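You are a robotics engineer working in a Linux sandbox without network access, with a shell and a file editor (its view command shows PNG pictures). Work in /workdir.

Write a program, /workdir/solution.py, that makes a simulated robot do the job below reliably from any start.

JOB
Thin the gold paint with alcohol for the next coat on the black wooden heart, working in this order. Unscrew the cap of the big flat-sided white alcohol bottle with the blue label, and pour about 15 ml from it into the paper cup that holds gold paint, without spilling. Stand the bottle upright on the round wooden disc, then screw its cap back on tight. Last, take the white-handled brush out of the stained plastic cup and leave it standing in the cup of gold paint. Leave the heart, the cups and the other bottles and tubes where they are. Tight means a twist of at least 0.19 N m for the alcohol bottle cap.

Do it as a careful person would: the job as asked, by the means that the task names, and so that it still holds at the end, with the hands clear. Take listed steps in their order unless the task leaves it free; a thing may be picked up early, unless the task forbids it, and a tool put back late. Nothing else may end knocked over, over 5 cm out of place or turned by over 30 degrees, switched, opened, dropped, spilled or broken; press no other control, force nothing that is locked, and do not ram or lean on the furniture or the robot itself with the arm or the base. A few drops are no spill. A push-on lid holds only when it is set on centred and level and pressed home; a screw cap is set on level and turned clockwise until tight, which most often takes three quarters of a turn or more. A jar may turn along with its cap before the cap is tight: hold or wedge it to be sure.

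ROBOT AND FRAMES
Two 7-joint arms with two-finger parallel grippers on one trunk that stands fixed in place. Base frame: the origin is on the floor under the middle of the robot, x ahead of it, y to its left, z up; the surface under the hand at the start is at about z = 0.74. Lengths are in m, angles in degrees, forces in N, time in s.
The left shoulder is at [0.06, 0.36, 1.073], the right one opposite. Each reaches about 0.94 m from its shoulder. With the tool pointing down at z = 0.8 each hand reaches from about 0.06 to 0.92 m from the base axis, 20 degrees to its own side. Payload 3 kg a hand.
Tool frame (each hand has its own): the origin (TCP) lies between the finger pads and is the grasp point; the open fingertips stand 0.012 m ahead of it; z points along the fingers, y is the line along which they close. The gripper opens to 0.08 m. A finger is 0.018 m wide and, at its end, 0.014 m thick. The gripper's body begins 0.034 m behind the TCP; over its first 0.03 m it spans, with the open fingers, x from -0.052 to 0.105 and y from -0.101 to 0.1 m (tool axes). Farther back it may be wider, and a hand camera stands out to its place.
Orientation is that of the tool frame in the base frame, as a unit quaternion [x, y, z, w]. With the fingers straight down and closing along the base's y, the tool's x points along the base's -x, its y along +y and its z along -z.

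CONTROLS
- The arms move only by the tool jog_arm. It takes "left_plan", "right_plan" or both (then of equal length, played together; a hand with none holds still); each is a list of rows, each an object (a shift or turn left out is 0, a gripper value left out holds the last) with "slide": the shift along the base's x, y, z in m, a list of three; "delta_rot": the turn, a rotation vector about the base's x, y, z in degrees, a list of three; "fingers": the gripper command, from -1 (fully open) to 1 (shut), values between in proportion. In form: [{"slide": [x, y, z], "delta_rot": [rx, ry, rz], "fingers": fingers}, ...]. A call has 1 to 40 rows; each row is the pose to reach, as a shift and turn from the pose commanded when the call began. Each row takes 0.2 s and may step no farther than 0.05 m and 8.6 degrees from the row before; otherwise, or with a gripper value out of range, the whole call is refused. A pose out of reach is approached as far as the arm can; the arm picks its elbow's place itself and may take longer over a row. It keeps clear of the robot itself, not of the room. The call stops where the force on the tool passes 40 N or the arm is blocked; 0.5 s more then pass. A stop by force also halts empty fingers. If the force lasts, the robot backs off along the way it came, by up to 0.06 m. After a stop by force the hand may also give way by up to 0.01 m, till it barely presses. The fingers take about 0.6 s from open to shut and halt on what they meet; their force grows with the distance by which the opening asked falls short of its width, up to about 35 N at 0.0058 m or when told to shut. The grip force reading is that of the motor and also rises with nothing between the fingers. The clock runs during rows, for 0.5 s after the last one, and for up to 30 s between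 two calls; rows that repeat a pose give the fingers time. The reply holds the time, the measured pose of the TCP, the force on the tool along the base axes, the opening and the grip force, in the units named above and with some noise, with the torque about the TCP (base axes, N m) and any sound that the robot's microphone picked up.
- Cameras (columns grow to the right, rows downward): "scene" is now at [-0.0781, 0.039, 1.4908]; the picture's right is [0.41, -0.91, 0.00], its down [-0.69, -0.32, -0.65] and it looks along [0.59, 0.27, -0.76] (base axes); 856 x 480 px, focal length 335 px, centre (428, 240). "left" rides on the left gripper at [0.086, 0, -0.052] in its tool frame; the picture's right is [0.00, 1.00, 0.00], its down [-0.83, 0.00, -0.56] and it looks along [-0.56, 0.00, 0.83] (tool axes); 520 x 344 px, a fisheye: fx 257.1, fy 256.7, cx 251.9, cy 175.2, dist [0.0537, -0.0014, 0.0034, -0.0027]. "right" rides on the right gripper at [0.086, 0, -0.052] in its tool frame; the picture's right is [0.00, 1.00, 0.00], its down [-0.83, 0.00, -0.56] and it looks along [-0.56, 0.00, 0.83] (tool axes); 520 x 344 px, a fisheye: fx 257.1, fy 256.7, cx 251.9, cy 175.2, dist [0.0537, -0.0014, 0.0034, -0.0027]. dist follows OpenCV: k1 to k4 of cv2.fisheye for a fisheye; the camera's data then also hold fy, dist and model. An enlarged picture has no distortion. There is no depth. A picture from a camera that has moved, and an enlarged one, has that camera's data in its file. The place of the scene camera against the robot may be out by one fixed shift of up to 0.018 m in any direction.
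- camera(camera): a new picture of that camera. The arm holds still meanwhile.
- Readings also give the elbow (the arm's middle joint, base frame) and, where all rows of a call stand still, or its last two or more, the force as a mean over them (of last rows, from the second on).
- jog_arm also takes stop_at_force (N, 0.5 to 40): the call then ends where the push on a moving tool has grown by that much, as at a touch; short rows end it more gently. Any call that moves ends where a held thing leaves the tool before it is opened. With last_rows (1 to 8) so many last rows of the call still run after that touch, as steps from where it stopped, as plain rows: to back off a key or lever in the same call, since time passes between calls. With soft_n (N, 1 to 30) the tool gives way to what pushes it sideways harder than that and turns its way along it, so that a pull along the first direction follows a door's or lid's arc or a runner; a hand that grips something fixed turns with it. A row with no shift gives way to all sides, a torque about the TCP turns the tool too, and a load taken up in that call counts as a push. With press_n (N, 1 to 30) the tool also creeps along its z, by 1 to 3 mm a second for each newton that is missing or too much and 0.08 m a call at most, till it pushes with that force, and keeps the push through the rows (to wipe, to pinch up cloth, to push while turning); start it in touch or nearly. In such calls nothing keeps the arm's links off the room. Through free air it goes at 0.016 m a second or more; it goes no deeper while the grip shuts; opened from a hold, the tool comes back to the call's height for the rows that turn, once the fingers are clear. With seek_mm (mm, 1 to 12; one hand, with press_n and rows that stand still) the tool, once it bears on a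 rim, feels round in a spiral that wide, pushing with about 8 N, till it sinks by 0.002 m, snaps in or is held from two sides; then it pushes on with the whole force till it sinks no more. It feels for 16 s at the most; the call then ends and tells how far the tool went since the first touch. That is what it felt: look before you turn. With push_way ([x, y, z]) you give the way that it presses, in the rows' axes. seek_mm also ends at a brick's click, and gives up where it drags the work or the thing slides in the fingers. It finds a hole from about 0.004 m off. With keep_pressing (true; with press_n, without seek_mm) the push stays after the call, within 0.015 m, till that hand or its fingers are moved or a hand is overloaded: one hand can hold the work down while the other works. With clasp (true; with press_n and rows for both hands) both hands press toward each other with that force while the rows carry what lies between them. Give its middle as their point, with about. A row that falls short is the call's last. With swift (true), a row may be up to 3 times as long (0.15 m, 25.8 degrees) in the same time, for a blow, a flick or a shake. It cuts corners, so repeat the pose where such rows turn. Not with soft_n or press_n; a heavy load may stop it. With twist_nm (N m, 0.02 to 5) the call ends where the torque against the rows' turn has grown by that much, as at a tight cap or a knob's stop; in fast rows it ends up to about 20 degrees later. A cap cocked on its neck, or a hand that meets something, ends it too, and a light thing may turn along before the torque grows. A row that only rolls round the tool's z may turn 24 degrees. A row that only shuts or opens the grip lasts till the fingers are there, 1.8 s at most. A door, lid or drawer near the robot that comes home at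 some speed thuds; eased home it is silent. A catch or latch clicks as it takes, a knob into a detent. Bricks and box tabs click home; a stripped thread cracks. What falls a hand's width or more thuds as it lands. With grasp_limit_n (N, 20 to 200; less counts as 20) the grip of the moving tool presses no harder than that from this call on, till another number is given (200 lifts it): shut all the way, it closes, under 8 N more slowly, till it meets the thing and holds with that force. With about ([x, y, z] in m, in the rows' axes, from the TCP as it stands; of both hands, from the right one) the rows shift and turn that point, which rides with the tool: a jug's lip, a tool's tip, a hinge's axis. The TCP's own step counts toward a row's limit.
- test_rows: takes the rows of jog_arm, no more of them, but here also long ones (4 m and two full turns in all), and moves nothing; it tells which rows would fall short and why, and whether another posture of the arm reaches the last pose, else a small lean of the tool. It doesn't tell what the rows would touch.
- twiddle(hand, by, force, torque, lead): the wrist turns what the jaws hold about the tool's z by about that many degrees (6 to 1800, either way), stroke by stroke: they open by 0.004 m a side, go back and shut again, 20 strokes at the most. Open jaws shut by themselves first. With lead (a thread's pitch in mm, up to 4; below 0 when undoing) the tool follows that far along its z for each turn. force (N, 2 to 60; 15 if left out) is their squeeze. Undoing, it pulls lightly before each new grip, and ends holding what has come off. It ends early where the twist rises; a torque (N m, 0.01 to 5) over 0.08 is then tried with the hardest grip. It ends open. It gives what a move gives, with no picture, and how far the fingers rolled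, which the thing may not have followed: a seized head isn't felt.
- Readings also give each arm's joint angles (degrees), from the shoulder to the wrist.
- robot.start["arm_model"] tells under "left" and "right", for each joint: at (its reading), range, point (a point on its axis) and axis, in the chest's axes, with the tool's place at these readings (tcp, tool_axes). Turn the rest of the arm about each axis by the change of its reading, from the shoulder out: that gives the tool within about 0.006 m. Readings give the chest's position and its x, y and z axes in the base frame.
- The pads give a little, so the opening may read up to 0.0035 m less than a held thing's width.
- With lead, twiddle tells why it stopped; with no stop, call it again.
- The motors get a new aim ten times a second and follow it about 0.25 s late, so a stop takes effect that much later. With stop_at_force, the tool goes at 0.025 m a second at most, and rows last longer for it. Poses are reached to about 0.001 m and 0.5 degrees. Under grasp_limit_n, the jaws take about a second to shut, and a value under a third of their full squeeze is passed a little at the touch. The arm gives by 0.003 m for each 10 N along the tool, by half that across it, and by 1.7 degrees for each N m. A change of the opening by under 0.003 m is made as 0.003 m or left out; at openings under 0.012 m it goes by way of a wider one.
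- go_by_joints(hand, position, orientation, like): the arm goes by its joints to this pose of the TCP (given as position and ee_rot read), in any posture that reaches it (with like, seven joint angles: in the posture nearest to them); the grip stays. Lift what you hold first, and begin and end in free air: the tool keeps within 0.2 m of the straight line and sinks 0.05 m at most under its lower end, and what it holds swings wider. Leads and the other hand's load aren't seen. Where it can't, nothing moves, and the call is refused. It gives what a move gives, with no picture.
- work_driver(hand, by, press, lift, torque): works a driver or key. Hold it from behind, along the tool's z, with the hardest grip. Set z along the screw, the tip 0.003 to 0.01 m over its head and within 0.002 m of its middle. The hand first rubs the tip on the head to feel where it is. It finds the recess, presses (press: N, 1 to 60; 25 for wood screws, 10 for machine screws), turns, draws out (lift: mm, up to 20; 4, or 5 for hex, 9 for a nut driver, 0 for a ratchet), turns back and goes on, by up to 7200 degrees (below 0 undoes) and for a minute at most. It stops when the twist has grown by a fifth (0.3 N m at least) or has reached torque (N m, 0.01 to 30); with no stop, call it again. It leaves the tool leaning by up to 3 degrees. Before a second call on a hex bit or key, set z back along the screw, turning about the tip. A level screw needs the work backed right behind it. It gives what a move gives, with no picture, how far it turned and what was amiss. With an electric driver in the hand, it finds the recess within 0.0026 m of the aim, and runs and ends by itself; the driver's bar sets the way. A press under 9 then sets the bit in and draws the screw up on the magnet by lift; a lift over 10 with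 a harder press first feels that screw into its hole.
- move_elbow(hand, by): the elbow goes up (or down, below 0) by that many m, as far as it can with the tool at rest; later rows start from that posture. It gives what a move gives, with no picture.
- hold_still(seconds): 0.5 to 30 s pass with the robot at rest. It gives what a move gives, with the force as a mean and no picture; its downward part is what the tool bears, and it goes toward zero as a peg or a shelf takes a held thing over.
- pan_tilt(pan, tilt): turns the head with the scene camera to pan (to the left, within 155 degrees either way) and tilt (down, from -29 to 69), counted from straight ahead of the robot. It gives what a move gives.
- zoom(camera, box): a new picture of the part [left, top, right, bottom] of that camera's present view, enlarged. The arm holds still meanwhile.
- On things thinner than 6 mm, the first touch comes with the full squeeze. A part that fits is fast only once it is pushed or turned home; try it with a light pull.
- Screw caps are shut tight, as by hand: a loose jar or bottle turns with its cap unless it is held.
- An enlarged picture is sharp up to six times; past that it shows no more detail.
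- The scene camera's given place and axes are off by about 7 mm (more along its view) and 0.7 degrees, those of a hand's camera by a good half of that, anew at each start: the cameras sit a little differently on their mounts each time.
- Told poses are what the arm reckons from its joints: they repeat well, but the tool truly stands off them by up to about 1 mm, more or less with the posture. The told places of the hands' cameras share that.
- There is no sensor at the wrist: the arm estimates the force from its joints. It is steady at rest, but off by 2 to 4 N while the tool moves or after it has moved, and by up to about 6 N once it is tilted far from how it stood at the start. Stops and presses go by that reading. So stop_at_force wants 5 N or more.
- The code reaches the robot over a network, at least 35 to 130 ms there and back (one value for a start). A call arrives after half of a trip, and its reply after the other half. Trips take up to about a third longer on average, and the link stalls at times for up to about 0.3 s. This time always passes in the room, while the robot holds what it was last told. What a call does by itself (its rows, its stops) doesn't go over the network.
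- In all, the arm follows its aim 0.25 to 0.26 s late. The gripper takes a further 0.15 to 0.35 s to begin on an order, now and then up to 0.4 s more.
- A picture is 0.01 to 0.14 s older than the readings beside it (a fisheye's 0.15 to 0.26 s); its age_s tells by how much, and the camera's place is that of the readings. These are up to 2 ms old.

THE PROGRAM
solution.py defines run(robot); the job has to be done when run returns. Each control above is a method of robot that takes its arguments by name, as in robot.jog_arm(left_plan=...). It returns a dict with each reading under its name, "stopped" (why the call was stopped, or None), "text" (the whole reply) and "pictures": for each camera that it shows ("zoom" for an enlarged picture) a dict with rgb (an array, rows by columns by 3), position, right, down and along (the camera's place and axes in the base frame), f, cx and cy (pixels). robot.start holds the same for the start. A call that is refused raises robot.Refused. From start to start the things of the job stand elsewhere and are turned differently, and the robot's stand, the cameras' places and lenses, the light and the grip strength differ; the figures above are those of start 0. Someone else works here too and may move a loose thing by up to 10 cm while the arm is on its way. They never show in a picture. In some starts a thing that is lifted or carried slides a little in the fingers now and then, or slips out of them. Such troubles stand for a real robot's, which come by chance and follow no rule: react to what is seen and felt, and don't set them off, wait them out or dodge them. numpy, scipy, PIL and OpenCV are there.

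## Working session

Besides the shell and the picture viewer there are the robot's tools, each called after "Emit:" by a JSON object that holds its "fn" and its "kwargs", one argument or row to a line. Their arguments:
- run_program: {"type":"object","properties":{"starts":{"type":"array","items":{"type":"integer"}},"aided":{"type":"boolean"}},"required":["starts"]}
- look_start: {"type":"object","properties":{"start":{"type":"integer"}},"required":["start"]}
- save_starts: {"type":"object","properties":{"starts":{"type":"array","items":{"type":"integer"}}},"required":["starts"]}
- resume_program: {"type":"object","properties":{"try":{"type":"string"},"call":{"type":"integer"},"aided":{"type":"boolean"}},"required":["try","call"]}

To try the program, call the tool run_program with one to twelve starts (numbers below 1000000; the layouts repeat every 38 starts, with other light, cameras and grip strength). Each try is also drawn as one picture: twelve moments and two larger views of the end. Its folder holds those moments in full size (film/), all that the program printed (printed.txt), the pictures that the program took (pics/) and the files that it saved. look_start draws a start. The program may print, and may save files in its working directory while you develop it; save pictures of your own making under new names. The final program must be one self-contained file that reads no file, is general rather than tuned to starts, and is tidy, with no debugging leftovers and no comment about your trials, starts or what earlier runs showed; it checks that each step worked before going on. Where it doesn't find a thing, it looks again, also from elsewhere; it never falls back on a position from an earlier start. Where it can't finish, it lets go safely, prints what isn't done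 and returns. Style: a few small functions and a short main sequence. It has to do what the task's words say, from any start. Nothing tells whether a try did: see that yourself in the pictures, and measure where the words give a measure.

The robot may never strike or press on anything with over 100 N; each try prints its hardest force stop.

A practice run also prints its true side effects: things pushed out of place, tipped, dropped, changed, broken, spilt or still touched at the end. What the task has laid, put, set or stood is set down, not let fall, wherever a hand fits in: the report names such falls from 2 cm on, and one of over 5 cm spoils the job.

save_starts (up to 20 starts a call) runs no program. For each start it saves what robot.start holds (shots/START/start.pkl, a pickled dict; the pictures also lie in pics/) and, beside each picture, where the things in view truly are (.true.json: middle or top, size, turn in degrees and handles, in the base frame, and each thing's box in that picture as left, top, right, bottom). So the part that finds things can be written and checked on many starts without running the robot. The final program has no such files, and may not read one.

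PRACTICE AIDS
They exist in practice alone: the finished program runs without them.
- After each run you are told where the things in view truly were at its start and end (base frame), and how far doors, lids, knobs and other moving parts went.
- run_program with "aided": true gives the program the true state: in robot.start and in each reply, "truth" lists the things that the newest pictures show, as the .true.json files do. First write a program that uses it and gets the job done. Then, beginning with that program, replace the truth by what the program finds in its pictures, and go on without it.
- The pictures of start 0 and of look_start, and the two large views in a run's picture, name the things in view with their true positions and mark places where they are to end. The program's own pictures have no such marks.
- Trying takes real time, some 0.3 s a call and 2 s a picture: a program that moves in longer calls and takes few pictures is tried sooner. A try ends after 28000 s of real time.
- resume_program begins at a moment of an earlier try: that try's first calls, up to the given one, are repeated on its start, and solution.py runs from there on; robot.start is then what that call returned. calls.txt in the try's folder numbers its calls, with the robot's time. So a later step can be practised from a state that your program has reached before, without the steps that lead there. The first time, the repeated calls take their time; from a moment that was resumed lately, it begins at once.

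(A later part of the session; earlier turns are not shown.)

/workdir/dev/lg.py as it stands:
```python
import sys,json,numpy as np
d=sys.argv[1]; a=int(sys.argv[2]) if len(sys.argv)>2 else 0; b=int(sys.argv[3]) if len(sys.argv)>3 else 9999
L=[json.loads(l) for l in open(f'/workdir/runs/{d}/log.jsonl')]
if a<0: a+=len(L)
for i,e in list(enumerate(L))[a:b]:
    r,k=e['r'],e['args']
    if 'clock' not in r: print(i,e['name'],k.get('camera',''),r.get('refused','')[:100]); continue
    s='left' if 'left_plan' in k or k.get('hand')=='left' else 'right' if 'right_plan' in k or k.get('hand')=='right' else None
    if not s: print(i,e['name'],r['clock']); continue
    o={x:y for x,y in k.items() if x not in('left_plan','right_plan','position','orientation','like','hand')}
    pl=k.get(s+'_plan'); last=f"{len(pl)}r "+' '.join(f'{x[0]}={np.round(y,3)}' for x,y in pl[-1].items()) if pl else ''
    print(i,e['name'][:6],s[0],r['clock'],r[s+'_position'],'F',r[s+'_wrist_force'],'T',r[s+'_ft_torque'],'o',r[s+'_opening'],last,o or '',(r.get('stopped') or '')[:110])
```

```bash
cd /workdir; cat > dev/t_c.py <<'E'
import json,glob,numpy as np
for f in sorted(glob.glob('/workdir/runs/0[12]*/log.jsonl')):
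    L=[json.loads(l) for l in open(f)]
    for i,e in enumerate(L):
        if 'seek_mm' in e['args']:
            s='left' if 'left_plan' in e['args'] else 'right'
            print(f[14:25],s,[np.round((np.array(L[i+k]['r'][s+'_position'])-L[i-1]['r'][s+'_position'])*1000,1).tolist() for k in(-3,0,1,2) if i+k<len(L) and s+'_position' in L[i+k]['r']],e['r']['clock']-L[i-1]['r']['clock'],(e['r']['stopped'] or '')[30:90],e['tail'][-150:].replace('\n',' '))
E
/tmp/py t_c.py; grep -c screwed runs/02[0-6]*/printed.txt | grep -v ":0"; python3 dev/lg.py 026_start55 | awk '($4>607 && $4<645)' | cut -c1-220;  python3 dev/lg.py 026_start55 | awk '($4>760 && $4<800)' | cut -c1-220
```

```text
024_start38 left [[-0.2, 0.6, 17.6], [1.1, 1.5, -7.8], [1.1, 1.5, -7.8], [0.6, 1.0, -7.9]] 4.7999999999999545 it sank and bears again, or is held from two sides; the comm , tilt: [4.5, 35.3] stopped in row 1 (left hand): it sank and bears again, or is held from two sides; the commanded pose is now the measured one
024_start46 left [[-0.3, 0.3, 17.6], [-0.2, 2.9, -7.8], [-0.2, 2.9, -7.7], [0.3, 3.1, -8.1]] 7.5 it sank and bears again, or is held from two sides; the comm , tilt: [-7.1, 55.2] stopped in row 1 (left hand): it sank and bears again, or is held from two sides; the commanded pose is now the measured one
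026_start46 right [[-0.3, -0.9, 17.7], [-1.7, 0.0, -7.5], [-1.7, 0.0, -7.4], [-1.6, 0.9, -8.0]] 6.0  it sank and bears again, or is held from two sides; the com , tilt: [-7.1, 55.2] stopped in row 1 (right hand): it sank and bears again, or is held from two sides; the commanded pose is now the measured one
026_start47 right [[0.1, -0.3, 17.5], [-3.3, 3.5, -7.8], [-3.2, 3.5, -7.8], [-2.9, 4.2, -8.1]] 16.0  it sank and bears again, or is held from two sides; the com : 1, the hardest at 44 N stopped in row 1 (right hand): it sank and bears again, or is held from two sides; the commanded pose is now the measured one
026_start55 right [[-0.7, -0.4, 17.6], [-3.9, -1.2, 0.1], [-4.9, -1.6, 9.3], [-4.0, -0.9, 40.9]] 17.199999999999932  , tilt: [-45.0, 55.3]
runs/022_start46/printed.txt:1
runs/024_start38/printed.txt:1
runs/024_start43/printed.txt:1
runs/024_start46/printed.txt:1
runs/024_start51/printed.txt:1
runs/024_start55/printed.txt:1
runs/024_start69/printed.txt:1
runs/026_start46/printed.txt:1
runs/026_start47/printed.txt:1
runs/026_start51/printed.txt:1
runs/026_start55/printed.txt:1
runs/026_start61/printed.txt:1
339 jog_ar r 612.7 [0.9068, -0.3595, 0.944] F [0.5, 1.5, 0.8] T [-0.23, -0.08, 0.01] o 0.0281 5r s=[ 0.023  0.005 -0.037] d=[-0.105 -0.138 -0.576]  
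340 jog_ar r 615.8 [0.9072, -0.359, 0.9265] F [-0.5, 0.1, 2.1] T [-0.17, -0.04, 0.15] o 0.0281 17r s=[ 0.     0.    -0.032] d=[0. 0. 0.] {'stop_at_force': 6} stopped in row 13 (right hand): the force on the tool changed 
341 jog_ar r 617.2 [0.9075, -0.3591, 0.9264] F [-0.3, 0.5, 1.4] T [-0.2, -0.04, -0.08] o 0.0281 8r s=[-0.    -0.001 -0.015] d=[0. 0. 0.] {'stop_at_force': 6} stopped in row 4 (right hand): the force on the tool changed b
342 jog_ar r 634.4 [0.9036, -0.3603, 0.9265] F [1.2, 0.6, 8.7] T [-0.03, -0.22, 0.06] o 0.0281 1r s=[0. 0. 0.] d=[0. 0. 0.] {'press_n': 8, 'seek_mm': 5, 'push_way': [0, 0, -1]} 
343 jog_ar r 635.8 [0.9026, -0.3607, 0.9357] F [-0.3, 0.8, -1.1] T [-0.18, 0.02, 0.08] o 0.0281 4r s=[0.    0.    0.015] d=[0. 0. 0.]  
344 jog_ar r 636.7 [0.9035, -0.36, 0.9673] F [-0.8, 0.1, 0.0] T [0.02, -0.05, 0.11] o 0.0281 2r s=[0.001 0.    0.031] d=[ 0.204 -0.542 -0.104]  
346 jog_ar l 639.5 [0.3268, 0.5827, 1.2214] F [0.8, 2.0, -1.9] T [-0.25, 0.0, 0.15] o 0.075 1r f=-0.875  
413 jog_ar r 763.3 [0.9055, -0.3587, 0.9443] F [-0.8, 1.0, 0.9] T [-0.21, -0.04, 0.03] o 0.0279 5r s=[ 0.023  0.006 -0.035] d=[0.155 0.082 0.39 ]  
414 jog_ar r 766.4 [0.906, -0.3591, 0.9259] F [-0.3, 0.2, 0.5] T [-0.12, -0.16, 0.09] o 0.0279 17r s=[ 0.     0.    -0.032] d=[0. 0. 0.] {'stop_at_force': 6} stopped in row 13 (right hand): the force on the tool changed 
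415 jog_ar r 768.5 [0.9052, -0.3583, 0.919] F [0.2, 0.5, 1.0] T [-0.14, 0.07, 0.07] o 0.0279 7r s=[-0.001  0.    -0.014] d=[ 0.095 -0.008  0.146] {'stop_at_force': 6} stopped in row 7 (right hand): the force on the tool 
416 jog_ar r 769.9 [0.9056, -0.3584, 0.919] F [0.3, 0.5, 0.6] T [-0.11, -0.1, 0.17] o 0.0279 4r s=[ 0.    -0.    -0.007] d=[-0.017 -0.022  0.126] {'stop_at_force': 6} stopped in row 4 (right hand): the force on the tool 
417 jog_ar r 770.7 [0.9056, -0.3584, 0.9191] F [0.3, 0.6, 0.7] T [-0.1, -0.09, 0.17] o 0.0279 1r f=1.0  
418 jog_ar r 772.9 [0.907, -0.3588, 0.9185] F [-4.3, 1.1, 30.4] T [-0.09, 0.15, 0.13] o 0.0279 8r s=[0. 0. 0.] d=[0. 0. 0.] {'press_n': 30, 'push_way': [0, 0, -1]} 
419 jog_ar r 776.6 [0.9077, -0.3582, 0.9183] F [-2.7, -0.2, 28.9] T [-0.47, 0.1, 0.02] o 0.0279 16r s=[-0.  0. -0.] d=[ -0.  -0. -40.] {'twist_nm': 0.3, 'press_n': 30, 'push_way': [0, 0, -1]} 
420 jog_ar r 778.8 [0.9057, -0.3583, 0.9185] F [1.4, -0.1, 4.3] T [-0.27, -0.15, -0.02] o 0.0279 8r s=[0. 0. 0.] d=[0. 0. 0.] {'press_n': 4, 'push_way': [0, 0, -1]} 
421 jog_ar r 780.7 [0.9051, -0.359, 0.9176] F [0.2, 1.4, 1.7] T [-0.15, 0.02, 0.1] o 0.0419 1r f=-0.05  
425 jog_ar r 784.3 [0.9059, -0.3579, 0.9162] F [0.2, 0.7, 0.0] T [-0.15, -0.02, 0.04] o 0.0419 8r s=[ 0.001  0.    -0.001] d=[-4.2300e-01  3.3000e-02  3.9516e+01]  
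426 jog_ar r 785.9 [0.906, -0.3584, 0.9165] F [0.3, 0.5, 0.3] T [-0.2, -0.04, 0.06] o 0.0282 1r f=1.0  
427 jog_ar r 788.1 [0.9072, -0.3583, 0.9159] F [-4.2, 1.2, 29.2] T [-0.25, 0.14, 0.1] o 0.0282 8r s=[0. 0. 0.] d=[0. 0. 0.] {'press_n': 30, 'push_way': [0, 0, -1]} 
428 jog_ar r 791.9 [0.9082, -0.3581, 0.9154] F [-0.6, -1.8, 30.1] T [-0.27, 0.36, 0.12] o 0.0282 16r s=[ 0. -0. -0.] d=[  0.  -0. -40.] {'twist_nm': 0.3, 'press_n': 30, 'push_way': [0, 0, -1]} 
429 jog_ar r 794.1 [0.9071, -0.3583, 0.9157] F [1.1, -0.2, 4.3] T [-0.23, -0.2, 0.16] o 0.0282 8r s=[0. 0. 0.] d=[0. 0. 0.] {'press_n': 4, 'push_way': [0, 0, -1]} 
430 jog_ar r 795.2 [0.9057, -0.3582, 0.913] F [-0.7, 1.2, 1.3] T [-0.21, -0.11, 0.02] o 0.0422 1r f=-0.05  
434 jog_ar r 799.0 [0.9065, -0.359, 0.917] F [-0.8, 1.1, 0.7] T [-0.1, -0.07, 0.14] o 0.0422 9r s=[ 0.    -0.001  0.004] d=[ 0.051  0.227 40.074]  
```

```bash
cd /workdir; wc -l src/*.py; cat src/10_base.py src/20_arm.py
```

```text
   78 src/10_base.py
  323 src/20_arm.py
   93 src/25_view.py
  254 src/28_things.py
   55 src/29_calibrate.py
  113 src/30_room.py
   90 src/35_survey.py
  122 src/40_handling.py
  161 src/50_open.py
   59 src/55_carry.py
  120 src/60_pour.py
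  100 src/70_close.py
   41 src/80_brush.py
   66 src/90_main.py
 1675 total
"""Thin the gold paint: open the alcohol bottle, pour 15 ml, stand it on the disc, cap it, move the brush.

The hand cameras survey the table, calibrate themselves on it and map what stands there.
Every reach is then planned against that map, and every step is checked by sight or touch.
"""
import contextlib
import copy
import functools
import itertools

import cv2
import numpy as np
from scipy import ndimage, optimize, spatial
from scipy.spatial.transform import Rotation

TABLE = 0.74
UP = np.array([0.0, 0.0, 1.0])
RNG = np.random.default_rng(0)


class Trouble(Exception):
    """A step could not be done."""


# ---------------------------------------------------------------- geometry

def unit(v):
    v = np.asarray(v, float)
    return v / (np.linalg.norm(v, axis=-1, keepdims=True) + 1e-12)


def turn(x=0.0, y=0.0, z=0.0):
    """The pose that turns by this rotation vector (degrees)."""
    return pose(rotation=Rotation.from_rotvec([x, y, z], degrees=True).as_matrix())


def pose(position=(0, 0, 0), rotation=np.eye(3)):
    T = np.eye(4)
    T[:3, :3], T[:3, 3] = rotation, position
    return T


def apply(T, points):
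    """Points (n, 3) carried by one pose or by a stack of poses."""
    return points @ np.swapaxes(T[..., :3, :3], -1, -2) + T[..., None, :3, 3]


def raised(T, height):
    return pose(UP * height) @ T


def difference(a, b):
    """Shift and rotation vector (degrees) that lead from pose a to pose b."""
    rotation = Rotation.from_matrix(b[:3, :3] @ a[:3, :3].T)
    return b[:3, 3] - a[:3, 3], rotation.as_rotvec(degrees=True)


def between(a, b, count):
    """count poses on the straight way from a (left out) to b."""
    shift, spin = difference(a, b)
    return [pose(a[:3, 3] + s * shift, turn(*s * spin)[:3, :3] @ a[:3, :3])
            for s in np.linspace(0, 1, count + 1)[1:]]


def slant(pitch, camera_up=True):
    """A tool that points along +x, pitch degrees below level, its jaws closing level."""
    return turn(y=90 + pitch) @ turn(z=180 * camera_up)


def ring(radius, height=0.0, count=32):
    a = np.linspace(0, 2 * np.pi, count, endpoint=False)
    return np.stack([radius * np.cos(a), radius * np.sin(a), np.full(count, height)], 1)


def ranked(scores, limit=None):
    """Indices of the finite scores, best first."""
    order = np.argsort(-scores)
    return order[np.isfinite(scores[order])][:limit]


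# ---------------------------------------------------------------- the arms

CAMERA = pose([0.086, 0, -0.052]) @ turn(y=-34.25) @ turn(z=90)   # in the tool frame
# Balls that cover the hand: x, y, z in the tool frame, and radius.
HAND = np.array([(0, y, z, 0.024) for z in (-0.056, -0.092) for y in np.linspace(-0.083, 0.083, 7)]
                + [(0, 0, z, 0.048) for z in (-0.135, -0.175, -0.215, -0.255)]
                + [(-0.039, y, z, 0.018) for y in (-0.0105, 0.0105) for z in (-0.0525, -0.0735)]
                + [(0.092, 0, -0.065, 0.021), (0.058, 0, -0.082, 0.013), (0, -0.068, -0.128, 0.029), (0, 0.068, -0.128, 0.029)])
# Balls that cover the links: at a joint, then so far along two joint axes (mirrored for the other arm), and radius.
LINKS = [(1, 1, 0.06, 2, 0, 0.08), (1, 1, -0.06, 2, 0, 0.08), (2, 1, 0, 2, 0, 0.07),
         (3, 3, 0.055, 4, 0, 0.072), (3, 3, -0.055, 4, 0, 0.072),
         (4, 4, 0.37, 5, 0, 0.065), (4, 4, 0.30, 5, 0, 0.062), (4, 4, 0.24, 5, 0.005, 0.06),
         (4, 4, 0.18, 5, 0.045, 0.052), (4, 4, 0.12, 5, 0.072, 0.046), (4, 4, 0.06, 5, 0.082, 0.05),
         (4, 4, 0, 5, 0.075, 0.062), (4, 4, 0, 5, 0.01, 0.058)]
FINGER = [(0.007, 0.005, 0.012), (0.011, -0.007, 0.014), (0.019, -0.02, 0.016), (0.024, -0.032, 0.016)]
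NO_LOAD = np.zeros((0, 4))
OPEN = 0.08
ELBOW_FOLD, WRIST_FOLD = 160, 5       # bent farther, the arm comes too near itself
PARKED = np.array([-40, -38, 0, 132, 0, 86, -40.0])


class Arm:
    """One arm: its kinematics, its clearance from the room, and its moves."""

    def __init__(self, robot, state, side, room):
        self.robot, self.state, self.side, self.room = robot, state, side, room
        self.sign = 1 if side == 'left' else -1
        model, chest = state['arm_model'][side], np.array(state['chest position'])
        self.zero = np.array(model['at'])
        self.low, self.high = np.array(model['range']).T
        self.high[3], self.low[5] = ELBOW_FOLD, WRIST_FOLD
        self.points, self.axes = model['point'] + chest, unit(model['axis'])
        self.tool = pose(model['tcp'] + chest, Rotation.from_matrix(np.transpose(model['tool_axes'])).as_matrix())
        self.column = np.array([(*self.points[0, :2], z, 0.095) for z in np.arange(TABLE + 0.05, 1.1, 0.07)] + [(*chest, 0.07)])
        self.rest = self.bulk(PARKED, opening=OPEN, load=NO_LOAD)
        self.other = None
        self.held = None
        self.grasp = np.eye(4)       # pose of what the hand holds, in the tool frame
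        self.mount = np.eye(4)       # true pose of the hand camera in its nominal frame

    def read(self, name):
        return np.array(self.state[f'{self.side}_{name}'])

    @property
    def joints(self):
        return self.read('joint angles')

    @property
    def pose(self):
        return pose(self.read('position'), Rotation.from_quat(self.read('ee_rot')).as_matrix())

    @property
    def load(self):
        return NO_LOAD if self.held is None else self.held.carried(self.grasp)

    def forward(self, q):
        """Tool poses, joint points and joint axes for the postures q (n, 7)."""
        angles = np.radians(np.atleast_2d(q) - self.zero)[:, :, None, None]
        R, t = np.tile(np.eye(3), (len(angles), 1, 1)), np.zeros((len(angles), 3))
        points, axes = np.empty((2, len(angles), 7, 3))
        for i, (point, axis) in enumerate(zip(self.points, self.axes)):
            K = np.cross(np.eye(3), axis)
            points[:, i], axes[:, i] = R @ point + t, R @ axis
            R = R @ (np.eye(3) + np.sin(angles[:, i]) * K + (1 - np.cos(angles[:, i])) * (K @ K))
            t = points[:, i] - R @ point
        T = np.tile(np.eye(4), (len(angles), 1, 1))
        T[:, :3, :3], T[:, :3, 3] = R, t
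        return T @ self.tool, points, axes

    def solve(self, q, error, rows=slice(0, 6), rounds=6):
        """Least joint steps, as the robot takes them, that cancel these rows of error(tool poses)."""
        for _ in range(rounds):
            T, points, axes = self.forward(q)
            J = np.concatenate([np.cross(axes, T[:, None, :3, 3] - points), axes], 2)[:, :, rows]
            e = error(T)
            gram = J.transpose(0, 2, 1) @ J + 1e-4 * np.eye(J.shape[2])
            step = np.degrees(J @ np.linalg.solve(gram, e[..., None]))[..., 0]
            q = np.clip(q + step / np.maximum(1, np.abs(step).max(1, keepdims=True) / 25), self.low, self.high)
        return q, np.abs(e).max(1) < 0.002

    def inverse(self, goals, q, rounds=6):
        def error(T):
            spin = Rotation.from_matrix(goals[:, :3, :3] @ T[:, :3, :3].transpose(0, 2, 1))
            return np.concatenate([goals[:, :3, 3] - T[:, :3, 3], spin.as_rotvec()], 1)
        return self.solve(q, error, rounds=rounds)

    def balls(self, q, opening=None, load=None):
        """Centres (n, k, 3) and radii (k) of balls over the links, the hand and its load, in that order."""
        half = (self.read('opening') if opening is None else opening) / 2
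        fingers = [(0, s * (half + y), z, 0.012) for s in (-1, 1) for y, z in ((0.006, 0.003), (0.017, -0.021))]
        carried = np.vstack([HAND, fingers, self.load if load is None else load])
        T, points, axes = self.forward(q)
        links = [points[:, j] + self.sign * (s * axes[:, a] - t * axes[:, b]) for j, a, s, b, t, _ in LINKS]
        centres = np.concatenate([np.stack(links, 1), apply(T, carried[:, :3])], 1)
        return centres, np.concatenate([[link[-1] for link in LINKS], carried[:, 3]])

    def outline(self):
        """Balls (base frame) that cover what the hand camera sees of its own fingers."""
        half = self.read('opening') / 2
        balls = np.array([(0, s * (half + y), z, r) for s in (-1, 1) for y, z, r in FINGER])
        return np.column_stack([apply(self.pose, balls[:, :3]), balls[:, 3]])

    def bulk(self, q=None, **how):
        """Balls (base frame) that cover the arm in these postures, or in its present one."""
        centres, radii = self.balls(self.joints if q is None else q, **how)
        return np.column_stack([centres.reshape(-1, 3), np.tile(radii, len(centres))])

    def clearance(self, q, opening=None, load=None, skip=(), partner=None, exact=False):
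        """How far each posture keeps from the room (but for the things in skip) and from the robot.

        partner holds the balls to assume for the other arm. In exact moves the hand may come nearer."""
        centres, radii = self.balls(q, opening, load)
        body = len(LINKS) + len(HAND)
        rest = np.vstack([self.other.column, self.other.bulk() if partner is None else partner])
        gaps = ball_distance(centres, rest) - radii
        gaps[:, 2:] = np.minimum(gaps[:, 2:], self.room.distance(centres[:, 2:], [*skip, self.held, self.other.held]) - radii[2:])
        gaps[:, 8:] = np.minimum(gaps[:, 8:], ball_distance(centres[:, 8:], self.column) - radii[8:] - 0.01)
        gaps[:, len(LINKS):] *= 1 + 0.3 * exact
        gaps[:, body:body + 4] *= 1 + 1.5 * exact
        return np.minimum(gaps.min(1), (centres[:, :body, 2] - radii[:body] - TABLE).min(1) * (1 + 1.5 * exact))

    def trace(self, paths, q, need, how):
        """Follow each path from near its posture in q: the score, whether the margins are kept, and the postures.

        The score grows with the clearance and the room left in the joints, and falls as the elbow swings out."""
        q, alive = self.inverse(paths[:, 0], q, 22)
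        ways, score, kept = np.repeat(q[:, None], paths.shape[1], 1), np.full(len(q), np.inf), alive.copy()
        for step in range(paths.shape[1]):
            i = np.flatnonzero(alive)
            if not len(i):
                break
            last = ways[i, step - 1]
            ways[i, step], reached = self.inverse(paths[i, step], last, 5)
            q = ways[i, step]
            room = np.minimum(np.minimum(q - self.low, self.high - q).min(1), q[:, 3] - 30)
            gap = self.clearance(q, exact=True, **how)
            alive[i] = reached & (gap > need - 0.03) & (np.abs(q - last).max(1) < 35)
            kept[i] &= (gap > need) & (room > 500 * need)
            score[i] = np.minimum(score[i], np.minimum(gap / 0.03, 1) + np.minimum(0.6, np.minimum(room / 40, room / 10 - 0.9)))
        score -= 0.0004 * np.abs(ways[:, 0] - self.joints).sum(1) + 0.003 * np.abs(ways[..., 2]).max(1)
        return np.where(alive, score, -np.inf), kept & alive, ways

    def postures(self, paths, need=0.01, seeds=12, **how):
        """For each path of tool poses (c, m, 4, 4), the score of the best way along it (-inf: none) and its postures.

        The search begins with random postures and then varies the most promising ones."""
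        which = np.repeat(np.arange(len(paths)), seeds)
        q = RNG.uniform(self.low, self.high, (len(which), 7)) * [.6, .9, .7, 1, 1, .9, 1]
        q[:, 3], q[::seeds] = 110, self.joints
        best, ways = np.full(len(paths), -np.inf), np.zeros((*paths.shape[:2], 7))
        for spread in (25, 10, 0):
            score, kept, found = self.trace(paths[which], q, need, how)
            for i in ranked(np.where(kept, score, -np.inf)):
                if score[i] > best[which[i]]:
                    best[which[i]], ways[which[i]] = score[i], found[i]
            order = ranked(score)
            firsts = np.sort(np.unique(which[order], return_index=True)[1])
            parents = np.repeat(order[firsts][:len(paths) // 6 + 3], seeds)
            if not len(parents):
                break
            which, q = which[parents], found[parents, 0] + RNG.normal(0, spread, (len(parents), 7))
        return best, ways

    def vantages(self, target, bearings=range(0, 360, 30), slopes=(45, 60, 75), reaches=(0.28, 0.38, 0.52), partner=None):
        """Postures, with their scores, in which the hand camera has a free sight of the target."""
        offsets = np.array([(turn(z=bearing) @ turn(y=-slope))[:3, 0] * reach
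                            for bearing, slope, reach in itertools.product(bearings, slopes, reaches)])
        lines = target + np.linspace(0.35, 1, 12)[:, None] * offsets[:, None]
        partner = self.other.bulk() if partner is None else partner
        free = np.minimum(self.room.distance(lines), ball_distance(lines, partner)).min(1)
        tools = aimed(target + offsets, target)
        scores, ways = self.postures(tools[:, None], need=0.015, seeds=3, partner=partner)
        merits = np.where(free > 0.01, np.minimum(free / 0.04, 1), -np.inf) - 4 * np.linalg.norm(offsets, axis=1)
        return scores + np.repeat(merits, len(tools) // len(free)), ways

    def route(self, goal, upright=None, count=24):
        """Postures that lead clear of everything to the posture goal, or None.

        upright is a direction in the tool frame that has to keep pointing up."""
        ends = np.array([self.joints, goal])
        heights = self.forward(ends)[0][:, 2, 3]
        s = np.linspace(0, 1, count)
        need = np.minimum(0.025, self.clearance(ends) - 0.002)
        if need[1] < -0.002:
            return None
        need = np.minimum(0.025, np.minimum(need[0] + 0.1 * s, need[1] + 0.1 * (1 - s)))
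        for tries, spread in ((12, 10), (120, 45), (400, 80)):
            bend = np.linspace(0, 1, tries)[:, None, None] * np.sin(np.pi * s)[:, None]
            q = ends[0] + np.outer(s, ends[1] - ends[0]) + bend * RNG.normal(0, spread, (tries, 1, 7))
            z = (np.interp(s, [0, 1], heights) + bend[..., 0] * RNG.uniform(0, 0.3, (tries, 1))).ravel()

            def error(T):
                lean = [] if upright is None else np.cross(T[:, :3, :3] @ upright, UP).T[:2]
                return np.column_stack([z - T[:, 2, 3], *lean])
            q, ok = self.solve(q.reshape(-1, 7), error, slice(2, 3 if upright is None else 5), 10)
            ok &= self.clearance(q) > np.tile(need, tries)
            q = q.reshape(tries, count, 7)
            q[:, -1] = goal
            steps = np.abs(np.diff(q, axis=1)).max(2)
            good = ok.reshape(tries, count)[:, 1:-1].all(1) & (steps.max(1) < 22)
            if good.any():
                return q[np.where(good, steps.sum(1), np.inf).argmin()]
        return None

    def call(self, control, **arguments):
        reply = getattr(self.robot, control)(**arguments)
        self.state.update(reply)
        if self.held is not None:
            self.held.pose = self.pose @ self.grasp
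        return reply

    def follow(self, route, upright=None):
        """Drive along a route in hops short enough to stay on it."""
        tools, at = self.forward(route)[0], 0

        def straight(end):
            line = self.forward(np.linspace(route[at], route[end], end - at + 1))[0]
            stray = np.abs(line - tools[at:end + 1]).max(0)
            return stray[:3, 3].max() < 0.008 and stray[:3, :3].max() < (0.1 if upright is None else 0.05)
        while at < len(route) - 1:
            at = next(end for end in range(len(route) - 1, at, -1) if end == at + 1 or straight(end))
            reply = self.call('go_by_joints', hand=self.side, position=tools[at, :3, 3].tolist(),
                              orientation=Rotation.from_matrix(tools[at, :3, :3]).as_quat().tolist(),
                              like=route[at].tolist())
            if reply['stopped']:
                raise Trouble(f'the {self.side} arm was stopped on its way: {reply["stopped"]}')

    def head_for(self, scores, goals):
        """Go to the best of these postures that can be reached; tells which, or None."""
        upright = self.pose[2, :3] if isinstance(self.held, Bottle) else None
        for i in ranked(scores, 8):
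            route = self.route(goals[i], upright)
            if route is not None:
                with contextlib.suppress(self.robot.Refused):
                    self.follow(route, upright)
                    return i
        return None

    def travel(self, scores, ways):
        """Go to the start of the best of these ways that can be reached; tells which."""
        i = self.head_for(scores, ways[:, 0])
        if i is None:
            raise Trouble(f'the {self.side} arm finds no clear way')
        return i

    def move(self, *goals, speed=0.1, spin=25, opening=None, **options):
        """Straight moves through the goals at speed (m/s) and spin (degrees/s); tells why it stopped."""
        poses = [self.pose]
        for goal in goals:
            shift, angle = map(np.linalg.norm, difference(poses[-1], goal))
            poses += between(poses[-1], goal, int(np.ceil(max(shift / speed, angle / spin, 0.01) / 0.2)))
        grip = {} if opening is None else {'fingers': 1 - 2 * opening / OPEN}
        for i in range(0, len(poses) - 1, 40):
            steps = [difference(poses[i], p) for p in poses[i + 1:i + 41]]
            rows = [{'slide': s.tolist(), 'delta_rot': r.tolist(), **grip} for s, r in steps]
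            reply = self.call('jog_arm', **{f'{self.side}_plan': rows}, **options)
            if reply['stopped']:
                return reply['stopped']
            if 'out of reach' in reply['text'] and np.linalg.norm(difference(self.pose, poses[i + len(rows)])[0]) > 0.003:
                raise Trouble(f'the {self.side} arm falls short')
        return None

    def grip(self, opening, **options):
        """Set the jaws (0 shuts them); tells how far open they then are."""
        self.call('jog_arm', **{f'{self.side}_plan': [{'fingers': 1 - 2 * opening / OPEN}]}, **options)
        return float(self.read('opening'))

    def hold(self, thing):
        """Count the thing, as it now lies, as part of the hand."""
        self.held, self.grasp = thing, np.linalg.inv(self.pose) @ thing.pose

    def release(self, opening):
        self.held = None
        self.grip(opening)

    def lower(self, depth):
        """Sink by depth at most, till the hand or its load bears on something; tells whether it did."""
        goal = raised(self.pose, -depth)
        for _ in range(4):
            height = self.pose[2, 3]
            stopped = self.move(goal, speed=0.01, stop_at_force=6)
            if not stopped or height - self.pose[2, 3] < 0.002:
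                break
        return bool(stopped)

    def picture(self):
        self.call('hold_still', seconds=0.5)
        return View(self.robot.camera(camera=self.side)['pictures'][self.side], self)

    def look(self, thing):
        """A picture, and an enlarged one of the thing."""
        view = self.picture()
        return [view, view.enlarged((thing.place + thing.top) / 2, 0.045 + 0.3 * thing.circle[1] + thing.circle[0])]

    def park(self):
        """Go up and out of the way; where the arms bar each other, they give way by turns."""
        for arm in (self, self.other) * 6:
            if np.abs(self.joints - PARKED).max() < 8:
                return
            if not isinstance(arm.held, Bottle):
                goals = np.clip(RNG.normal(arm.joints, 15, (300, 7)), arm.low + 8, arm.high - 8)
                goals[0] = PARKED
                arm.head_for(np.minimum(arm.clearance(goals), 0.06) - np.abs(goals - PARKED).mean(1) / 1000 + (np.arange(300) == 0), goals)
        raise Trouble(f'the {self.side} arm finds no way back')


def aimed(eyes, targets, rolls=range(0, 360, 30)):
    """Tool poses that put the hand camera at each eye, facing its target, in each of the rolls."""
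    eyes, targets = np.broadcast_arrays(np.atleast_2d(eyes), targets)
    along = unit(targets - eyes)
    right = unit(np.cross(along, [0.6, 0.8, 0]))
    cameras = np.array([pose(*p) for p in zip(eyes, np.stack([right, np.cross(along, right), along], 2))])
    tools = np.array([turn(z=roll) @ turn(x=-10) @ np.linalg.inv(CAMERA) for roll in rolls])
    return (cameras[:, None] @ tools).reshape(-1, 4, 4)


def ball_distance(points, balls):
    """Distance of each point from the nearest of the balls (m, 4)."""
    parts = np.array_split(points.reshape(-1, 3), points.size * len(balls) // 6000000 + 1)
    gaps = [(spatial.distance.cdist(part, balls[:, :3]) - balls[:, 3]).min(1) for part in parts]
    return np.concatenate(gaps).reshape(points.shape[:-1])
```

```bash
cd /workdir; cat src/25_view.py src/28_things.py
```

```text
# ---------------------------------------------------------------- pictures

FAR = 9.0


def blur(image, sigma):
    return cv2.GaussianBlur(image, (0, 0), sigma)


class View:
    """A picture of a hand camera, and the way between its pixels and the base frame."""

    def __init__(self, picture, arm):
        self.arm, self.tool = arm, arm.pose
        axes = Rotation.from_matrix(np.column_stack([picture[k] for k in ('right', 'down', 'along')]))
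        self.nominal = pose((self.tool @ CAMERA)[:3, 3], axes.as_matrix())
        self.focal = np.array([picture['f'], picture.get('fy') or picture['f']])
        self.centre = np.array([picture['cx'], picture['cy']]) - 0.5
        self.lens = np.array(picture['dist']) if picture.get('model') == 'fisheye' else None
        self.develop(picture['rgb'])
        self.depth = self.free_depth()
        self.clear = np.float32(self.depth == FAR)

    def develop(self, rgb):
        self.colour = np.ascontiguousarray(rgb, np.float32)
        self.grey = self.colour.mean(2)
        self.soft = blur(self.colour, 0.7 if self.lens is not None else 1.0)

    @property
    def pose(self):
        return self.nominal @ self.arm.mount

    @property
    def eye(self):
        return self.pose[:3, 3]

    def project(self, points):
        T = self.pose
        local = (points - T[:3, 3]) @ T[:3, :3]
        across = np.hypot(local[..., 0], local[..., 1]) + 1e-9
        angle = np.minimum(np.arctan2(across, local[..., 2]), 1.5)
        reach = np.tan(angle) if self.lens is None else angle * np.polyval([*self.lens[::-1], 1], angle ** 2)
        return self.centre + self.focal * local[..., :2] * (reach / across)[..., None]

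    def bearings(self, pixels):
        """Directions of these pixels in the camera's own frame."""
        flat = (pixels - self.centre) / self.focal
        reach = np.linalg.norm(flat, axis=-1, keepdims=True) + 1e-9
        angle = np.arctan(reach)
        for _ in range(0 if self.lens is None else 8):
            angle = reach / np.polyval([*self.lens[::-1], 1], angle ** 2)
        return np.concatenate([flat / reach * np.sin(angle), np.cos(angle)], -1)

    def sample(self, image, points):
        """What image holds where the points (n, m, 3) appear; 0 outside the picture."""
        return cv2.remap(image, self.project(points).astype(np.float32), None, cv2.INTER_LINEAR)

    def enlarged(self, point, radius):
        """A new, enlarged picture of what lies within radius of the point."""
        size = np.array(self.grey.shape[::-1])
        half = np.clip(self.focal[0] * radius / np.linalg.norm(point - self.eye), 44, size.min() / 2 - 1)
        middle = np.clip(self.project(point), half, size - half)
        box = [int(v) for v in (*middle - half, *middle + half)]
        return View(self.arm.robot.zoom(camera=self.arm.side, box=box)['pictures']['zoom'], self.arm)

    def papery(self):
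        """1 where the picture is bright and has no colour of its own."""
        light = blur(self.colour, 1)
        return ((light.min(2) > 0.8 * light.max(2)) & (light.mean(2) > 0.7 * np.percentile(self.grey, 95))
                & (light.mean(2) > 130)).astype(np.float32)

    def balanced(self):
        """The picture's colours as shares of the paper's white."""
        paper = self.colour[self.papery() * self.clear > 0]
        return self.soft / (np.median(paper, 0) if len(paper) > 500 else np.float32(200))

    def free_depth(self):
        """How far each pixel sees before the robot or the lens's rim covers the room."""
        depth = np.zeros(self.grey.shape, np.float32)
        depth[2:-2, 2:-2] = FAR
        if self.lens is not None:
            depth[self.bearings(np.moveaxis(np.indices(depth.shape)[::-1], 0, -1))[..., 2] < 0.52] = 0
        for *centre, radius in np.vstack([self.arm.other.bulk(load=NO_LOAD) + [0, 0, 0, 0.004], self.arm.outline()]):
            along = unit(centre - self.eye)
            if along @ self.pose[:3, 2] > 0.3:
                across = unit(np.cross(along, [0.3, 0.5, 0.1]))
                edge = self.project(centre + ring(radius, count=12) @ [across, np.cross(along, across), along])
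                depth = np.minimum(depth, cv2.fillConvexPoly(np.full_like(depth, FAR), np.clip(edge, -9999, 9999).astype(np.int32),
                                                             np.linalg.norm(centre - self.eye) - radius / 2))
        return depth


# ---------------------------------------------------------------- the things of the job

def slab(half_x, half_y, height):
    """A level oblong with rounded corners."""
    circle = ring(1, count=48)
    return np.sign(circle) * np.abs(circle) ** 0.4 * [half_x, half_y, 0] + height * UP


def drum(radius, low, high):
    return np.vstack([ring(radius, low), ring(radius, high)])


class Thing:
    """A thing of known shape. Its outlines in a picture are those of its convex parts."""

    parts = ()           # point sets in the thing's own frame
    solids = ()          # upright blocks that hold it: half sizes x and y, corner radius, foot, top
    balls = NO_LOAD      # balls that cover it while it is carried
    free = (0, 1)        # what a fit may change: shifts x, y, z, then turns about x, y, z
    circle = None        # radius and height of the level circle by which it is spotted
    floor = TABLE        # the height of what it stands on
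    yaws = (0,)          # the turns in which it looks different

    def __init__(self, where=np.eye(4)):
        self.pose = where

    @property
    def place(self):
        return self.pose[:3, 3]

    @property
    def top(self):
        return self.pose[:3] @ [0, 0, self.circle[1], 1]

    def carried(self, grasp):
        return np.column_stack([apply(grasp, self.balls[:, :3]), self.balls[:, 3]])

    def distance(self, points):
        local, gaps = (points - self.place) @ self.pose[:3, :3], []
        for half_x, half_y, corner, foot, top in self.solids:
            out = np.maximum(np.abs(local - UP * (foot + top) / 2) - [half_x - corner, half_y - corner, (top - foot) / 2], 0)
            gaps.append(np.hypot(np.maximum(np.hypot(out[..., 0], out[..., 1]) - corner, 0), out[..., 2]))
        return np.min(gaps, 0)

    def outline(self, view, count=48):
        """Points (own frame) on the outlines that this view shows, and the outlines' normals in the picture."""
        points, normals, covers = [], [], []
        for part in self.parts:
            pixels, local = view.project(apply(self.pose, part)), apply(np.linalg.inv(view.pose) @ self.pose, part)
            hull = cv2.convexHull(np.float32(local[:, :2] / np.maximum(local[:, 2:], 0.01)), returnPoints=False)[:, 0]
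            hull = np.append(hull, hull[0])
            run = np.append(0, np.cumsum(np.linalg.norm(np.diff(pixels[hull], axis=0), axis=1)))
            steps = np.linspace(0, run[-1], count, endpoint=False)
            on = np.stack([np.interp(steps, run, column) for column in part[hull].T], 1)
            pixels = view.project(apply(self.pose, on))
            shown = [all(cv2.pointPolygonTest(cover, tuple(p), True) < -1 for cover in covers) for p in pixels]
            points.append(on[shown])
            normals.append(unit(np.roll(pixels, 1, 0) - np.roll(pixels, -1, 0))[shown, ::-1] * [-1, 1])
            if np.ptp(part[:, 2]) > 0:
                covers.append(pixels.astype(np.float32))
        return np.vstack(points), np.vstack(normals)

    def edges(self, view, reach):
        """Outline points, their normals, the nearest good edge of each within reach (m), and its weight."""
        points, normals = self.outline(view)
        pixels = view.project(apply(self.pose, points))
        ranges = np.linalg.norm(apply(self.pose, points) - view.eye, axis=1)
        scale = view.focal[0] / np.linalg.norm(self.place - view.eye)
        step = max(0.5, reach * scale / 12)
        span = np.arange(-15, 16) * step
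        lines = (pixels[:, None] + span[:, None] * normals[:, None]).astype(np.float32)
        seen = cv2.remap(view.depth, lines, None, cv2.INTER_NEAREST).min(1) > ranges
        profile = cv2.remap(view.soft, lines, None, cv2.INTER_LINEAR)
        slope = np.linalg.norm(ndimage.gaussian_filter1d(profile, 1, axis=1, order=1, mode='nearest'), axis=2)
        slope /= min(step, 1) * (profile.mean((1, 2))[:, None] + 20)
        peak = (slope == ndimage.maximum_filter1d(slope, 3, axis=1))
        merit = (peak * slope / (slope + 0.06) * np.exp(-0.5 * (span / max(reach * scale * 0.6, 1.2)) ** 2))[:, 1:-1]
        best, rows = merit.argmax(1) + 1, np.arange(len(points))
        a, b, c = (slope[rows, best + k] for k in (-1, 0, 1))
        offset = span[best] + step * ((c - a) / np.maximum(4 * b - 2 * a - 2 * c, 1e-6)).clip(-1, 1)
        weight = b ** 2 / (b ** 2 + 0.02 ** 2) * (merit.max(1) > 0)
        return points[seen], normals[seen], (pixels + offset[:, None] * normals)[seen], weight[seen], scale

    def likeliest(self, poses, views):
        """These poses in the order of how many edges the outlines meet in them."""
        def support(where):
            self.pose = where
            return np.concatenate([self.edges(view, 0.002)[3] for view in views] + [np.zeros(20)]).mean()
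        return sorted(poses, key=support, reverse=True)

    def fit(self, views, reach=0.006, jaws=None):
        """Move the thing till its outlines lie on edges of the views; tells what share of them then does.

        What the views hardly show stays as it was. Between the jaws of a tool in that pose, it can only slide and pivot."""
        free, frame = (list(self.free), self.pose) if jaws is None else ([0, 2, 4], jaws)
        start, x = self.pose, np.zeros(len(free))

        def moved(x):
            change = np.zeros(6)
            change[free] = x
            return frame @ pose(change[:3] / 1000) @ turn(*change[3:]) @ np.linalg.inv(frame) @ start

        def misses(x):
            T, out = moved(x), []
            for view, points, normals, edge, weight, scale in found:
                off = ((view.project(apply(T, points)) - edge) * normals).sum(1)
                out.append(np.column_stack([off, 0.1 * scale * apply(T - start, points)]) / max(reach * scale / 3, 0.5))
            return np.vstack(out)

        for reach in np.geomspace(reach, 0.001, 6):
            found = [(view, *self.edges(view, reach)) for view in views]
            weight = np.concatenate([each[4] for each in found])
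            if len(weight) < 12:
                return 0.0
            for _ in range(3):
                now = misses(x)
                trust = weight[:, None] / np.hypot(1, now[:, :1])
                slopes = np.stack([(trust * (misses(x + step) - now)).ravel() for step in np.eye(len(x))], 1)
                x = x - np.linalg.lstsq(slopes, (trust * now).ravel(), rcond=None)[0]
            self.pose = moved(x)
        return np.mean(weight * (np.abs(misses(x)[:, 0]) < 1.5))

    def examine(self, views, place):
        """Fit the thing to the views, standing near this place; tells how well it fits."""
        heading = np.degrees(np.arctan2(self.pose[1, 0], self.pose[0, 0]))
        self.pose = self.likeliest([pose(place) @ turn(z=heading + yaw) for yaw in self.yaws], views)[0]
        return self.fit(views, 0.004)


class Pads(Thing):
    """The dark pads of the open fingers."""
    CORNERS = np.array([(6.5, 40, 12), (6.5, 50.5, 12), (9.3, 48.8, -4.2), (9.3, 40, -4.2)]) / 1000
    parts = [np.vstack([CORNERS, CORNERS * [-1, 1, 1]])]
    parts += [parts[0] * [1, -1, 1]]
    free = (0, 1, 2)


class Disc(Thing):
    name = 'wooden disc'
    parts = [ring(0.05, 0.006)]
    solids = [(0.05, 0.05, 0.05, 0, 0.006)]
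    circle = (0.05, 0.006)

    def coloured(self, red, green, blue):
        return red > 0.55 and 0.12 < 1 - blue / red < 0.5

    def bears(self, thing):
        return np.linalg.norm(thing.place - self.top) < 0.018


class Vessel(Thing):
    """A cup in which the brush may lean; its heading is then that of the brush."""
    rest = None          # the pose of the leaning brush
    brush = None

    def examine(self, views, place):
        share = super().examine(views, place)
        return min(share, self.brush.lean_in(self, views)) if self.brush else share


class Cup(Vessel):
    name = 'cup of gold paint'
    parts = [ring(0.0255, 0.055)]
    solids = [(0.0285, 0.0285, 0.0285, 0, 0.056)]
    circle = (0.0255, 0.055)
    rest = pose([-0.012, 0, 0.004]) @ turn(y=30)
    paint = None         # its content before the pouring

    def coloured(self, red, green, blue):
        return red < 0.8 and red - blue > 0.35 * red and green - blue > 0.12 * red

    def content(self, view):
        """Millilitres in the cup, from a new picture: the liquid shows brighter than the far wall above it."""
        view = view.enlarged(self.top - 0.01 * UP, 0.045)
        heights = np.arange(0.006, 0.046, 0.00025)
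        radii = 0.0188 + 0.113 * heights
        away = np.arctan2(*(self.place - view.eye)[1::-1]) + np.radians(np.arange(-55, 56, 2.5))
        wall = self.place + np.dstack(np.broadcast_arrays(np.outer(radii, np.cos(away)), np.outer(radii, np.sin(away)), heights[:, None]))
        mouth = wall + (view.eye - wall) * (self.top[2] - wall[..., 2:]) / (view.eye[2] - wall[..., 2:])
        fall = -ndimage.gaussian_filter1d(np.log(view.sample(view.soft, wall) + 8).mean(2), 3, axis=0, order=1)
        level = np.ma.median(np.ma.array(fall, mask=np.linalg.norm(mouth - self.top, axis=2) > 0.0215), 1).filled(0).argmax()
        return 1e6 * np.pi / 3 / 0.113 * (radii[level] ** 3 - 0.0188 ** 3)


class Brush(Thing):
    """Its frame begins at the tip of the hairs and runs up the black ferrule and the white handle."""
    name = 'brush'
    parts = [np.vstack([drum(0.0039, 0.085, 0.14), ring(0.003, 0.069), ring(0.002, 0.16)]), drum(0.0027, 0.044, 0.069)]
    solids = [(0.004, 0.004, 0.004, 0, 0.16)]
    balls = np.array([(0, 0, z, 0.006) for z in np.arange(0.004, 0.16, 0.014)])
    circle = (0.0, 0.16)
    free = (0, 1, 2, 3, 4)

    def likeness(self, views):
        """How much brighter the handle shows than the ferrule."""
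        axis = apply(self.pose, np.outer([0.052, 0.06, 0.086, 0.1, 0.115, 0.13], UP))[None]
        light = np.median([view.sample(view.balanced, axis)[0].min(1) for view in views], 0)
        return light[2:].min() - light[:2].min()

    def lean_in(self, cup, views):
        """Find the brush leaning on the rim of this cup; tells how well it shows there."""
        poses = [pose(cup.place) @ turn(z=bearing) @ cup.rest for bearing in range(0, 360, 4)]
        self.pose = self.likeliest(sorted(poses, key=lambda where: Brush(where).likeness(views))[-12:], views)[0]
        cup.pose = self.pose @ np.linalg.inv(cup.rest)
        return min(self.fit(views, 0.003), self.likeness(views))


class Tumbler(Vessel):
    name = 'stained cup with the brush'
    parts = [ring(0.0272, 0.061)]
    solids = [(0.028, 0.028, 0.028, 0, 0.062)]
    circle = (0.0272, 0.061)
    rest = pose([-0.014, 0, 0.0047]) @ turn(y=30)

    def coloured(self, red, green, blue):
        return 0.3 < red < 0.9 and 0.65 * red < green < 1.05 * red and blue > 0.9 * green


class Cap(Thing):
    name = 'cap'
    parts = [ring(0.0138, 0.015), drum(0.0145, 0, 0.014)]
    solids = [(0.0145, 0.0145, 0.0145, 0, 0.015)]
    balls = np.array([(0, 0, 0.0075, 0.016)])
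    circle = (0.0142, 0.014)

    def coloured(self, red, green, blue):
        return min(red, green, blue) > max(0.5, 0.85 * max(red, green, blue))


class Bottle(Thing):
    name = 'alcohol bottle'
    BODY = np.vstack([slab(0.038, 0.0255, 0.002), slab(0.038, 0.0255, 0.1265), ring(0.013, 0.149)])
    LABELS = [np.array([(x, y, z) for x in (-0.029, 0.029) for z in (0.012, 0.111)]) for y in (-0.0255, 0.0255)]
    CAPPED = [part + 0.154 * UP for part in Cap.parts] + [BODY]
    OPEN = [ring(0.0104, 0.166), drum(0.0114, 0.15, 0.166), BODY, *LABELS]
    solids = [(0.038, 0.0255, 0.01, 0, 0.128), (0.027, 0.02, 0.012, 0.128, 0.143), (0.0145, 0.0145, 0.0145, 0.143, 0.169)]
    balls = np.array([(x, y, z, 0.013) for x in (-0.026, 0, 0.026) for y in (-0.0135, 0.0135)
                      for z in np.linspace(0.011, 0.117, 6)] + [(0, 0, 0.128, 0.022), (0, 0, 0.156, 0.014)])
    free = (0, 1, 5)
    yaws = range(-90, 90, 10)
    capped = True

    @property
    def parts(self):
        return self.CAPPED if self.capped else self.OPEN

    @property
    def circle(self):
        return (0.0142, 0.168) if self.capped else (0.0104, 0.166)

    def coloured(self, red, green, blue):
        return Cap.coloured(self, red, green, blue) if self.capped else max(red, green, blue) < 0.75
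```

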